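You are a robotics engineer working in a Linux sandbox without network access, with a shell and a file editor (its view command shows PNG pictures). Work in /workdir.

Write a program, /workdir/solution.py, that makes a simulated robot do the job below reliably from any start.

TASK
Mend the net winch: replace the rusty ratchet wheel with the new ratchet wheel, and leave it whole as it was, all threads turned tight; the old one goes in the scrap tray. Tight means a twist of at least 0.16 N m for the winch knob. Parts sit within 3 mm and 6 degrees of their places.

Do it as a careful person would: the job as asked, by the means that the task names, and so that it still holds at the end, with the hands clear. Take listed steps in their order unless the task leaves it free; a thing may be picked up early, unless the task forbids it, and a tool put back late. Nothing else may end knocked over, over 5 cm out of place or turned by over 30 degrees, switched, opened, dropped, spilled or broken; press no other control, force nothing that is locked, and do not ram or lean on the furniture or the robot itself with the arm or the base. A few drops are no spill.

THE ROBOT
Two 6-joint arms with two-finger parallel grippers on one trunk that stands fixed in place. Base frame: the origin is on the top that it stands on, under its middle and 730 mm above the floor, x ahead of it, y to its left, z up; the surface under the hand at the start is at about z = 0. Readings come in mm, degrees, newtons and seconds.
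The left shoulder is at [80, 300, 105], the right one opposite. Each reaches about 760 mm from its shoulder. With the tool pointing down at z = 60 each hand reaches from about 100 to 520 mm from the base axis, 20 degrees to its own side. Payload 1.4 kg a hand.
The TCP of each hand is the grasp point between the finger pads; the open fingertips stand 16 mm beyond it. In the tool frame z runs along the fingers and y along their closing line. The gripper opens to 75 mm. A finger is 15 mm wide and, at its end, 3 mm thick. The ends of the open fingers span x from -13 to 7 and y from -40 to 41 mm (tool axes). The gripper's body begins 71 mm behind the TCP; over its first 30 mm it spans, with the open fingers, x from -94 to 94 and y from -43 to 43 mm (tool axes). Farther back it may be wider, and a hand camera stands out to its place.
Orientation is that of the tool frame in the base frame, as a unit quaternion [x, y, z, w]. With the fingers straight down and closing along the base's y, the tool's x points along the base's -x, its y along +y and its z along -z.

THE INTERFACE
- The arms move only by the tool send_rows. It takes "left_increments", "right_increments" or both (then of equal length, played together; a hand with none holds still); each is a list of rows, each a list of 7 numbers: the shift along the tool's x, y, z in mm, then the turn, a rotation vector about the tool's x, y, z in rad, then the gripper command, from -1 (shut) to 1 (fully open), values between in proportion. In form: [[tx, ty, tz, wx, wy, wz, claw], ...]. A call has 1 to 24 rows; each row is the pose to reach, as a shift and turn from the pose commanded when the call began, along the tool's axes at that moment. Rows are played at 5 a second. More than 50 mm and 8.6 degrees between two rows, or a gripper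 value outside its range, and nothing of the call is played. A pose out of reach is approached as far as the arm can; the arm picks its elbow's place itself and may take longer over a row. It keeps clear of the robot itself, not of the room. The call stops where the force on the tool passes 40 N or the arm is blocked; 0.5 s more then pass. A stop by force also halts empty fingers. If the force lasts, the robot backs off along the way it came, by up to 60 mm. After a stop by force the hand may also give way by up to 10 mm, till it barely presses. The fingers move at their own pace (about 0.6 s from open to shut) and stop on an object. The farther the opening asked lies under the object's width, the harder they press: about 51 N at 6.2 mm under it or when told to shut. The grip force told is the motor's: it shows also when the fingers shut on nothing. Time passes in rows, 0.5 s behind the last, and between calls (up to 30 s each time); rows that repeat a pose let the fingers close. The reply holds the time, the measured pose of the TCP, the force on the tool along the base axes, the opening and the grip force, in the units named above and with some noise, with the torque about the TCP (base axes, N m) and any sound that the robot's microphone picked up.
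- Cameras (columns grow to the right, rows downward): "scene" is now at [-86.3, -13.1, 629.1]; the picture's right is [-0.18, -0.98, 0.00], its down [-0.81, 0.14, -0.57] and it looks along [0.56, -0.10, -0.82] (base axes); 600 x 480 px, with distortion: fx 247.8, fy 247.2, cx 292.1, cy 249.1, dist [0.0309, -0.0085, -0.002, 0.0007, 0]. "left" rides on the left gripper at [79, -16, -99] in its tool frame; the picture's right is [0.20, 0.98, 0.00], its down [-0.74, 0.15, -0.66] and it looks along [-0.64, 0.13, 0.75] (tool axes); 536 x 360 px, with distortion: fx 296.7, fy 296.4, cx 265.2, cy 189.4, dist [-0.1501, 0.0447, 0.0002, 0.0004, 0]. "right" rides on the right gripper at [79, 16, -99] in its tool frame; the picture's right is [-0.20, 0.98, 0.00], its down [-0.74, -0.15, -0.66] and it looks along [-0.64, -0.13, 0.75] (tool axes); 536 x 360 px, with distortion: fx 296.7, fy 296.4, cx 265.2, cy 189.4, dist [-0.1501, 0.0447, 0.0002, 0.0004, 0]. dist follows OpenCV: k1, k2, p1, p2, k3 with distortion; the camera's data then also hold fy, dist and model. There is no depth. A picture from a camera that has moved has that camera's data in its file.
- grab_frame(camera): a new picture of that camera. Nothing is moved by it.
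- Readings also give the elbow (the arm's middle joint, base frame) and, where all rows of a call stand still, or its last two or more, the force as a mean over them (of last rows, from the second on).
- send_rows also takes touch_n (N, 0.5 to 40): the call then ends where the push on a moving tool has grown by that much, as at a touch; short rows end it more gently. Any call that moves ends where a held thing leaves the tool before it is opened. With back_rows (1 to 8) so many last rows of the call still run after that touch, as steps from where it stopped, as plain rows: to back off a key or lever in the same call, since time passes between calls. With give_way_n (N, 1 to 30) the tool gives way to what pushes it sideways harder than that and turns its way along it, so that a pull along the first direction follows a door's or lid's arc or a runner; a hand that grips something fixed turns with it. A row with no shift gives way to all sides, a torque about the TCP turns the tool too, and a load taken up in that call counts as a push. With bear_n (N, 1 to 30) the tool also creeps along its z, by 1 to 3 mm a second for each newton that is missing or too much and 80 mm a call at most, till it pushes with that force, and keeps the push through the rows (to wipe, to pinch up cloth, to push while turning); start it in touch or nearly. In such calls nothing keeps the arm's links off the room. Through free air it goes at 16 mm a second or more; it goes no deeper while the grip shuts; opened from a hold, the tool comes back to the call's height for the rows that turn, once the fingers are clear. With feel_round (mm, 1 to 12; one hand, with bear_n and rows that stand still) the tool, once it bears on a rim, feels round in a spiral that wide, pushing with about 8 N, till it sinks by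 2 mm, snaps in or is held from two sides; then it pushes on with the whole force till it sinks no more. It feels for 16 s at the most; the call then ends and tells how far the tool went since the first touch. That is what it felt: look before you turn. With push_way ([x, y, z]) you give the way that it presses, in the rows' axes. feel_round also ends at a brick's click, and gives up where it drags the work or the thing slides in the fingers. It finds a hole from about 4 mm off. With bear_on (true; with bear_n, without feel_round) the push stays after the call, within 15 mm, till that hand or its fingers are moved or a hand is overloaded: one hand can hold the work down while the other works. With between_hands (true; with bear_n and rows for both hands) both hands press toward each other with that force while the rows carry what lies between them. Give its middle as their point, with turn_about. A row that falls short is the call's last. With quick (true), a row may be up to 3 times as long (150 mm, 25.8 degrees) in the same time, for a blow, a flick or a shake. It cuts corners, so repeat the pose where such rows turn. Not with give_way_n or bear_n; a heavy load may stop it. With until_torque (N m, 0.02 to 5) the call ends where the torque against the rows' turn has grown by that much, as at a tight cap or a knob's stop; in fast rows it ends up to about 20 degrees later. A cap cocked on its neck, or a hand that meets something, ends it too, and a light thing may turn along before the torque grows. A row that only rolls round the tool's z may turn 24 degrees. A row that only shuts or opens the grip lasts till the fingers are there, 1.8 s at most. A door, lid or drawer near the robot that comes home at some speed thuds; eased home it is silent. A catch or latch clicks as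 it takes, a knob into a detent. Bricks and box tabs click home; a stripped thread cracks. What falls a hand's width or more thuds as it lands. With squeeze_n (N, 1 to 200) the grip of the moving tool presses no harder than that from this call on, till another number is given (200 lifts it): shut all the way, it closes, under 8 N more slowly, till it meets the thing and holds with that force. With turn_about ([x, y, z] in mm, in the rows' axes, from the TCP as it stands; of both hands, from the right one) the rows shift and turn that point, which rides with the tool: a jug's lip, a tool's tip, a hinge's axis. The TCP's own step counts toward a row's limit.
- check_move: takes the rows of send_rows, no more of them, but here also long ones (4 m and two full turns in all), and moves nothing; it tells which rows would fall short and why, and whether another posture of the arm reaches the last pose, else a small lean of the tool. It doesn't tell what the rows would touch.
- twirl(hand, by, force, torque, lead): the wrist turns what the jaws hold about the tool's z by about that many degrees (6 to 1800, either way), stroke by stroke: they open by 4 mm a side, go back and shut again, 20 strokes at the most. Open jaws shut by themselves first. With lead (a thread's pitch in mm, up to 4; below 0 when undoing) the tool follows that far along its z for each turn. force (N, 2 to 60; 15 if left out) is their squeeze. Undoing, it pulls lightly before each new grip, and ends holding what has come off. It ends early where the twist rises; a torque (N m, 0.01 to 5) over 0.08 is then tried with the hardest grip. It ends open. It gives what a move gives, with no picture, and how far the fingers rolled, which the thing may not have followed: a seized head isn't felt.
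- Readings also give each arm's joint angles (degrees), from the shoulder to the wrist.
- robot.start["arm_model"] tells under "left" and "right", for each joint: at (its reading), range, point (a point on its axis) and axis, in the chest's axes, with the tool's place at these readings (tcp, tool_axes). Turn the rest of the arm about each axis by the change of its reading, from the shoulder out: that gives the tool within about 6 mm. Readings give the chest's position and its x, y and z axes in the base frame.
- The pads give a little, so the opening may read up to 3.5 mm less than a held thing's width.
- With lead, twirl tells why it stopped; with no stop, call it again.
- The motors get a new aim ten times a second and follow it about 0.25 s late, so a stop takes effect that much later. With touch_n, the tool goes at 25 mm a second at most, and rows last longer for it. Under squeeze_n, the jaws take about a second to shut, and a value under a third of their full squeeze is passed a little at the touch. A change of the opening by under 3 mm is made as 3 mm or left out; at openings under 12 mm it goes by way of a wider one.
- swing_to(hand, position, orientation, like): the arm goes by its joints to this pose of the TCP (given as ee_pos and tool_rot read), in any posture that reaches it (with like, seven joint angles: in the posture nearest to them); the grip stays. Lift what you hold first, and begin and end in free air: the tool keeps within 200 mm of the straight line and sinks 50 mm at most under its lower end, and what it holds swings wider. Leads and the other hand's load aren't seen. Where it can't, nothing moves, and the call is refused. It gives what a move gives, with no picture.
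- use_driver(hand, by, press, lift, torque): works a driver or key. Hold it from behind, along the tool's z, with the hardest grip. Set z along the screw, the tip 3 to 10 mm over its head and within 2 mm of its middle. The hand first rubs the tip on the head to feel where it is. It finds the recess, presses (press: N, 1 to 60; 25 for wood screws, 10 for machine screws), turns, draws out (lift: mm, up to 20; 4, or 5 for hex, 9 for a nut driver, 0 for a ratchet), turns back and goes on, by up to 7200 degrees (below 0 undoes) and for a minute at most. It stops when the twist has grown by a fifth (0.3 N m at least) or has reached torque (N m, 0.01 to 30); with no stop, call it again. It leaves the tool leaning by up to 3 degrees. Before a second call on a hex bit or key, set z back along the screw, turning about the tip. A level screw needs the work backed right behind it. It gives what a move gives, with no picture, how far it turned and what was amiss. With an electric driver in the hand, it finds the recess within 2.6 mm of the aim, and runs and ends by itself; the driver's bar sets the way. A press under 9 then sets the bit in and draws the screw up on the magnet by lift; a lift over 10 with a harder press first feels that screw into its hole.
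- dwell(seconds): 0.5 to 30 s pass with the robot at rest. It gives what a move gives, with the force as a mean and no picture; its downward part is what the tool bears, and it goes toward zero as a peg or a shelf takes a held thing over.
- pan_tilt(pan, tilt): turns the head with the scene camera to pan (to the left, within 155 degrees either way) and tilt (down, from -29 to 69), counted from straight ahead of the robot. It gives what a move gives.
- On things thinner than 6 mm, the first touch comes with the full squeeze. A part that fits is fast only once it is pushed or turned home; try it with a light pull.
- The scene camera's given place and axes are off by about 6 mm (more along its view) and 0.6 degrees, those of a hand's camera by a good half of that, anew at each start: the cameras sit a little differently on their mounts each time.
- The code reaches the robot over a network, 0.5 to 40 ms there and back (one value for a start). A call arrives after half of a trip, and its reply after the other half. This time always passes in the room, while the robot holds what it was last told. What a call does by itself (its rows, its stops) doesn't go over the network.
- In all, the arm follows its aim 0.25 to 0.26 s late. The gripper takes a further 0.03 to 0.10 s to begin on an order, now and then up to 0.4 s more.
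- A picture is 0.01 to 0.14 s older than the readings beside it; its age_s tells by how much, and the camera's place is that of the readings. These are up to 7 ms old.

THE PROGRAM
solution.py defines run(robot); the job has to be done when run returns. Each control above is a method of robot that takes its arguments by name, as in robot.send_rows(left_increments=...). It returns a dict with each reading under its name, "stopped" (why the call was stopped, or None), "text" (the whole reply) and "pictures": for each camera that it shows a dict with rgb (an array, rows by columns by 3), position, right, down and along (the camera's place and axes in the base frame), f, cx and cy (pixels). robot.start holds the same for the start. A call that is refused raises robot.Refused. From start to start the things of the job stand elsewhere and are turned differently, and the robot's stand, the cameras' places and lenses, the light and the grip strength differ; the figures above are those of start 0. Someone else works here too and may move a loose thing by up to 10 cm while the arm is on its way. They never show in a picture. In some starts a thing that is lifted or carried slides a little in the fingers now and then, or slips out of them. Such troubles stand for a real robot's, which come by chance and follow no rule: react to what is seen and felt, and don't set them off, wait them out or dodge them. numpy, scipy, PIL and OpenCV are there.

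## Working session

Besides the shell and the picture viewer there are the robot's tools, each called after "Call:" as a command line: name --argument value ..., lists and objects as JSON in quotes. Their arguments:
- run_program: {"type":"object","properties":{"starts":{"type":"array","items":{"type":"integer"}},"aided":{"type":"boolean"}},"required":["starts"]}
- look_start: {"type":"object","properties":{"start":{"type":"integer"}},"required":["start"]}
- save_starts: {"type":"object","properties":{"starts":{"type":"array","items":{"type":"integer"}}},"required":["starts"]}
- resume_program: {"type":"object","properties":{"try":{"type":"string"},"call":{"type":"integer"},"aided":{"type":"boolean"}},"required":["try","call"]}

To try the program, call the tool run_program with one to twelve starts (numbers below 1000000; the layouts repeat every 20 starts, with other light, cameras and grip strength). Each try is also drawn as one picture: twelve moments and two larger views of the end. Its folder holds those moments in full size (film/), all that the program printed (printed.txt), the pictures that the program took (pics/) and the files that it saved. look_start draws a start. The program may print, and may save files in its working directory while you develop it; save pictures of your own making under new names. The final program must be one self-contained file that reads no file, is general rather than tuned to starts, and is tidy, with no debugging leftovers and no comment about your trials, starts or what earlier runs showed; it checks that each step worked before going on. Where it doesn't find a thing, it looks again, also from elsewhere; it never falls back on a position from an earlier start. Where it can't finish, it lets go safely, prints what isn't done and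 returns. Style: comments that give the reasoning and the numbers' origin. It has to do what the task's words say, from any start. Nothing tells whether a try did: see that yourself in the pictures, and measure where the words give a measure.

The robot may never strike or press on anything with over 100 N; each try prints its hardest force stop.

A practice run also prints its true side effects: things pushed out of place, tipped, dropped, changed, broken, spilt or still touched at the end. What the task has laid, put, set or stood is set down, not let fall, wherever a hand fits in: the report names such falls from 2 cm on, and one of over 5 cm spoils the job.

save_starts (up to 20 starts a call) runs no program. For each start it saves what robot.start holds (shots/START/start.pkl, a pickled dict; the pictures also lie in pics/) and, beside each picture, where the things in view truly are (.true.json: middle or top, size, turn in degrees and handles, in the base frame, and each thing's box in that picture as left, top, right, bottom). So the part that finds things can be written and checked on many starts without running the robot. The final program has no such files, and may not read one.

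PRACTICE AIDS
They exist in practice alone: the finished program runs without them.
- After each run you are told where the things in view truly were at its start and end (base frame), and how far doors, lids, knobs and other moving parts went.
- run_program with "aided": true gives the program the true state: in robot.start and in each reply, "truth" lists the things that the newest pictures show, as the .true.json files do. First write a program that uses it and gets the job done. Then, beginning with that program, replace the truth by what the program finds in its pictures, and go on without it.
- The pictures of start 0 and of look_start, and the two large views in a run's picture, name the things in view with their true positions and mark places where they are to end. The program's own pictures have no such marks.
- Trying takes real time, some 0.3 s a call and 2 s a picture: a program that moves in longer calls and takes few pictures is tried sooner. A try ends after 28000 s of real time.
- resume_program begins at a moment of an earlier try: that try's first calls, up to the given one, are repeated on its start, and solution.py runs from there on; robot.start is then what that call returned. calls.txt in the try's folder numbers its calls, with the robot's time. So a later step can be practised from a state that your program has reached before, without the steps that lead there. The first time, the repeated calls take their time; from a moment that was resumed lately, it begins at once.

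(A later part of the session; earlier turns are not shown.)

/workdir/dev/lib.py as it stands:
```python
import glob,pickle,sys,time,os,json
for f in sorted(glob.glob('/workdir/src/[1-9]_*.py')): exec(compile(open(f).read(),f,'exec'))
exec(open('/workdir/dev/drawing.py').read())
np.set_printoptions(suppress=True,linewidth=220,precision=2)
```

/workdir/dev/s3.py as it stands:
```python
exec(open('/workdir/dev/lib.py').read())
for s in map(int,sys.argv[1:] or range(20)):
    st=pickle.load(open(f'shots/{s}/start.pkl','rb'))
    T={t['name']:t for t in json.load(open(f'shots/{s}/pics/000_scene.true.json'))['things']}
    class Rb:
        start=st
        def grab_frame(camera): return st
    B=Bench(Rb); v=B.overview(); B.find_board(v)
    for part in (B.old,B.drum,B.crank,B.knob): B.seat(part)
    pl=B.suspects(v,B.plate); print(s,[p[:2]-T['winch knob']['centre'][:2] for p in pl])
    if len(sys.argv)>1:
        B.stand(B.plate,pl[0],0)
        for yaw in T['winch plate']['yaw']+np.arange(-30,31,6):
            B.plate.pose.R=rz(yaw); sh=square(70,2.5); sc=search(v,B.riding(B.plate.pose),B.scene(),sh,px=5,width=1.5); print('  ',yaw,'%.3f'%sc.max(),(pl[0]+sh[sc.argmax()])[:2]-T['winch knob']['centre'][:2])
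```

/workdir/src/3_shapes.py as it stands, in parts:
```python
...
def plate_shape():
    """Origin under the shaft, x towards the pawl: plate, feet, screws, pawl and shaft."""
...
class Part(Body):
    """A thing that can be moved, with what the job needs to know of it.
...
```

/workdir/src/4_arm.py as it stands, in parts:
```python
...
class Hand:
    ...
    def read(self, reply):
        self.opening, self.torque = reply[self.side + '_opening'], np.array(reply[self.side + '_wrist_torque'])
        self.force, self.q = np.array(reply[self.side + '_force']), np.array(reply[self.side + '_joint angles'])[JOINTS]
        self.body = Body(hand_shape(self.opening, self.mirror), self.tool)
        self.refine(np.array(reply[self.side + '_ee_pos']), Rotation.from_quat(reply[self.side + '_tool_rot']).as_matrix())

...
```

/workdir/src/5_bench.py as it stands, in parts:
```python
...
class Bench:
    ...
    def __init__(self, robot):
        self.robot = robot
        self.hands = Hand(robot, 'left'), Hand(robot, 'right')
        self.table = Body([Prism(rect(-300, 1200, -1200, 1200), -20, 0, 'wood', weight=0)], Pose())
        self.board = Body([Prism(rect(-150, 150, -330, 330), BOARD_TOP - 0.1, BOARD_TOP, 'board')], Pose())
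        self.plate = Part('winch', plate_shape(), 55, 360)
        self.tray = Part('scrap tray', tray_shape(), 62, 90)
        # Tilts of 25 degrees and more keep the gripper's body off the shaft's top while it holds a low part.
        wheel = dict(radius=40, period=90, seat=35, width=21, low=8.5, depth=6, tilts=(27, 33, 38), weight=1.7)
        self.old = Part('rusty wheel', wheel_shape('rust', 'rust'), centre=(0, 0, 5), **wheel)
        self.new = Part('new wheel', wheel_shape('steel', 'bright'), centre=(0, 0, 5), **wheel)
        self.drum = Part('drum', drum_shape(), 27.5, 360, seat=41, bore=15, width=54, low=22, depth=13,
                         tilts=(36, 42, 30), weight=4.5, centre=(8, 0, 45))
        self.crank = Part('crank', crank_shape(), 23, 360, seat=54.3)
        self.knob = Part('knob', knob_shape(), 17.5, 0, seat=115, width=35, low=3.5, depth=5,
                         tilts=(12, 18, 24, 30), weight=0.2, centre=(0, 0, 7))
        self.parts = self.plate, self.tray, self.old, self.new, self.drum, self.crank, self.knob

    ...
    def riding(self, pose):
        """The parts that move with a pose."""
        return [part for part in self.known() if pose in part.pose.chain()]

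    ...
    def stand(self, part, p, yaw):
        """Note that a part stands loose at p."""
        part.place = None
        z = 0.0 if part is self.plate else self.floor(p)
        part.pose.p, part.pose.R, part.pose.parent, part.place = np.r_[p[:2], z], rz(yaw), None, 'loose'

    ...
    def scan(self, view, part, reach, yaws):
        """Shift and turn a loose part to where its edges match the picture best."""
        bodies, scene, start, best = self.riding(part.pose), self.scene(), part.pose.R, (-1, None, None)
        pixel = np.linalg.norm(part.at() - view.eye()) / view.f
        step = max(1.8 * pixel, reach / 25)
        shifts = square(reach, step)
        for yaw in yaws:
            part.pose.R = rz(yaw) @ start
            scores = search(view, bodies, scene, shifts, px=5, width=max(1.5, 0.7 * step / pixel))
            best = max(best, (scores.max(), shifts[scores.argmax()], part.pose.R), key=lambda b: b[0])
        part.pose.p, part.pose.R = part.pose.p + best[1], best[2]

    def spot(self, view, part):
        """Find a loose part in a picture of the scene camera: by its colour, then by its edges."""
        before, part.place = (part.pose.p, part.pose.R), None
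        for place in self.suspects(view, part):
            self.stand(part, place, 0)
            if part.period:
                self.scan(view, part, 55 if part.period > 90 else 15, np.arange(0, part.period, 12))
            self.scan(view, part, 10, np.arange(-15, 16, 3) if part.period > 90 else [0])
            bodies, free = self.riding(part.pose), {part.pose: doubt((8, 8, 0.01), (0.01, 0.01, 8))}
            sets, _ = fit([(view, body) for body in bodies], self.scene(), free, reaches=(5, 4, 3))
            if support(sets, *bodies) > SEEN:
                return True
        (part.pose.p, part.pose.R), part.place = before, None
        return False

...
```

```bash
cd /workdir; python3 - <<'EOF'
s=open('src/5_bench.py').read()
old=s[s.index("            self.stand(part, place, 0)\n"):s.index("            bodies, free = self.riding(part.pose), {part")]
new='''            self.stand(part, place, part.yaw())
            self.scan(view, part, part.radius, [0])
            if part.period:
                self.scan(view, part, 6, np.arange(0, part.period, 4))
'''
s=s.replace(old,new).replace("Part('winch', plate_shape(), 55, 360)","Part('winch', plate_shape(), 90, 360)")
s=s.replace("step = max(1.8 * pixel, reach / 25)","step = max(1.2 * pixel, reach / 30)")
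open('src/5_bench.py','w').write(s)
EOF
python3 dev/s2.py; python3 dev/s3.py | cut -c1-80
```

```text
0 0.2 2.6 plate [ 3.26 11.35] 1.0 0.53 board [ 7.02 10.41] 0.9 0.64 tray [-0.81 11.23] 0.74 new [8.08 8.39] 0.48 -0 [0.14, 0.2]
1 0.2 2.5 plate [ 3.84 -1.13] 0.4 0.55 board [ 5.92 -1.92] -0.0 0.67 tray [ 2.85 -0.03] 0.76 new [ 3.57 -1.5 ] 0.46 19 [0.24, 0.22]
2 0.1 2.7 plate [7.61 9.97] 0.2 0.55 board [12.46 16.16] 0.0 0.57 tray [ 8.05 10.21] 0.67 new [ 6.67 11.89] 0.40 -21 [0.17, 0.15]
3 0.2 2.7 plate [1.06 3.07] 1.6 0.51 board [ 2.65 -6.63] 0.6 0.73 tray [-3.35  6.02] 0.81 new [ 3.14 -4.45] 0.47 -44 [0.14, 0.02]
4 0.1 2.5 plate [ 8.55 -9.98] 0.2 0.57 board [ 10.03 -11.36] -0.3 0.72 tray [ 7.86 -8.87] 0.76 new [  7.88 -11.8 ] 0.52 22 [0.16, 0.25]
5 0.1 2.7 plate [-8.45  3.15] 0.1 0.55 board [-2.57 -3.81] 0.6 0.55 tray [-11.95  -0.53] 0.57 new [-7.95  4.59] 0.38 5 [0.13, 0.29]
6 0.2 2.5 plate [10.99 -6.07] -0.7 0.51 board [13.57 -3.08] -0.1 0.67 tray [13.09 -4.26] 0.78 new [ 9.32 -5.59] 0.47 -1 [0.14, 0.07]
7 0.1 2.6 plate [14.11  4.12] 0.0 0.56 board [18.25  3.93] 0.6 0.75 tray [14.39  7.16] 0.68 new [17.13  2.37] 0.44 -45 [0.2, 0.0]
8 0.1 2.7 plate [-6.1  -8.41] 0.1 0.55 board [-4.61 -8.83] -0.6 0.63 tray [-4.99 -6.3 ] 0.72 new [-7.64 -7.97] 0.48 -23 [0.11, 0.2]
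9 0.2 2.6 plate [ 5.99 -1.4 ] -0.4 0.53 board [ 8.39 -4.89] -0.8 0.66 tray [ 8.69 -1.85] 0.75 new [ 2.87 -4.21] 0.41 -19 [0.1, 0.1]
10 0.1 2.6 plate [14.44  8.3 ] 0.0 0.56 board [17.16  8.76] -0.1 0.77 tray [13.73 10.19] 0.80 new [15.98  5.38] 0.51 22 [0.17, 0.0]
11 0.2 2.7 plate [21.55  0.62] 0.4 0.54 board [22.79 -2.5 ] 0.0 0.80 tray [20.05  1.91] 0.76 new [23.27 -4.61] 0.45 5 [0.15]
12 0.1 2.7 plate [-1.06 -0.81] -0.2 0.55 board [ 1.01 -2.52] -0.3 0.58 tray [-1.81 -0.91] 0.75 new [ 0.45 -1.59] 0.41 -43 [0.21, 0.03]
13 0.1 2.5 plate [3.74 7.95] 1.0 0.53 board [7.43 8.75] 0.3 0.65 tray [ 0.22 10.35] 0.67 new [7.42 4.95] 0.49 0 [0.15, 0.11]
14 0.2 2.8 plate [10.13 -3.72] -0.3 0.55 board [11.16 -4.14] -1.0 0.72 tray None 0.73 new [ 4.84 -5.46] 0.27 27 [0.27, 0.12]
15 0.2 2.9 plate [1.08 3.01] 1.4 0.57 board [1.18 1.72] 1.2 0.71 tray [-5.89  3.06] 0.75 new [-0.22  0.07] 0.50 0 [0.18, 0.23]
16 0.2 2.5 plate [-13.71  -4.21] 1.3 0.53 board [-12.62  -3.73] 0.7 0.67 tray [-16.3   -1.66] 0.79 new [-13.38  -8.47] 0.47 3 [0.17, 0.14]
17 0.1 2.5 plate [5.61 4.78] 0.8 0.53 board [7.27 3.47] 0.3 0.79 tray [5.49 7.  ] 0.77 new [5.06 1.21] 0.51 -22 [0.0, 0.13]
18 0.1 2.4 plate [14.78 12.65] 1.5 0.52 board [16.79 11.45] 0.6 0.76 tray [10.04 14.89] 0.77 new [19.17  7.77] 0.49 23 [0.18, 0.17]
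19 0.1 2.6 plate [-2.67 -1.15] 0.4 0.51 board [ 1.39 -2.64] -0.3 0.61 tray [-1.07 -1.02] 0.72 new [-2.52 -1.16] 0.40 -20 [0.17, 0.28]
0 [array([-6., -6.])]
1 [array([ -5., -20.])]
2 [array([  5., -12.])]
3 [array([  3., -16.])]
4 [array([ 18., -27.])]
5 [array([  1., -15.])]
6 [array([ 15., -24.])]
7 [array([ 10., -17.])]
8 [array([-29., -17.])]
9 [array([  2., -19.])]
10 [array([  4., -10.])]
11 [array([ 13., -17.])]
12 [array([-10., -20.])]
13 [array([  6., -12.])]
14 [array([ 14., -21.])]
15 [array([ -6., -15.])]
16 [array([-23., -23.])]
17 [array([  5., -15.])]
18 [array([-13.,   3.])]
19 [array([-25., -13.])]
```

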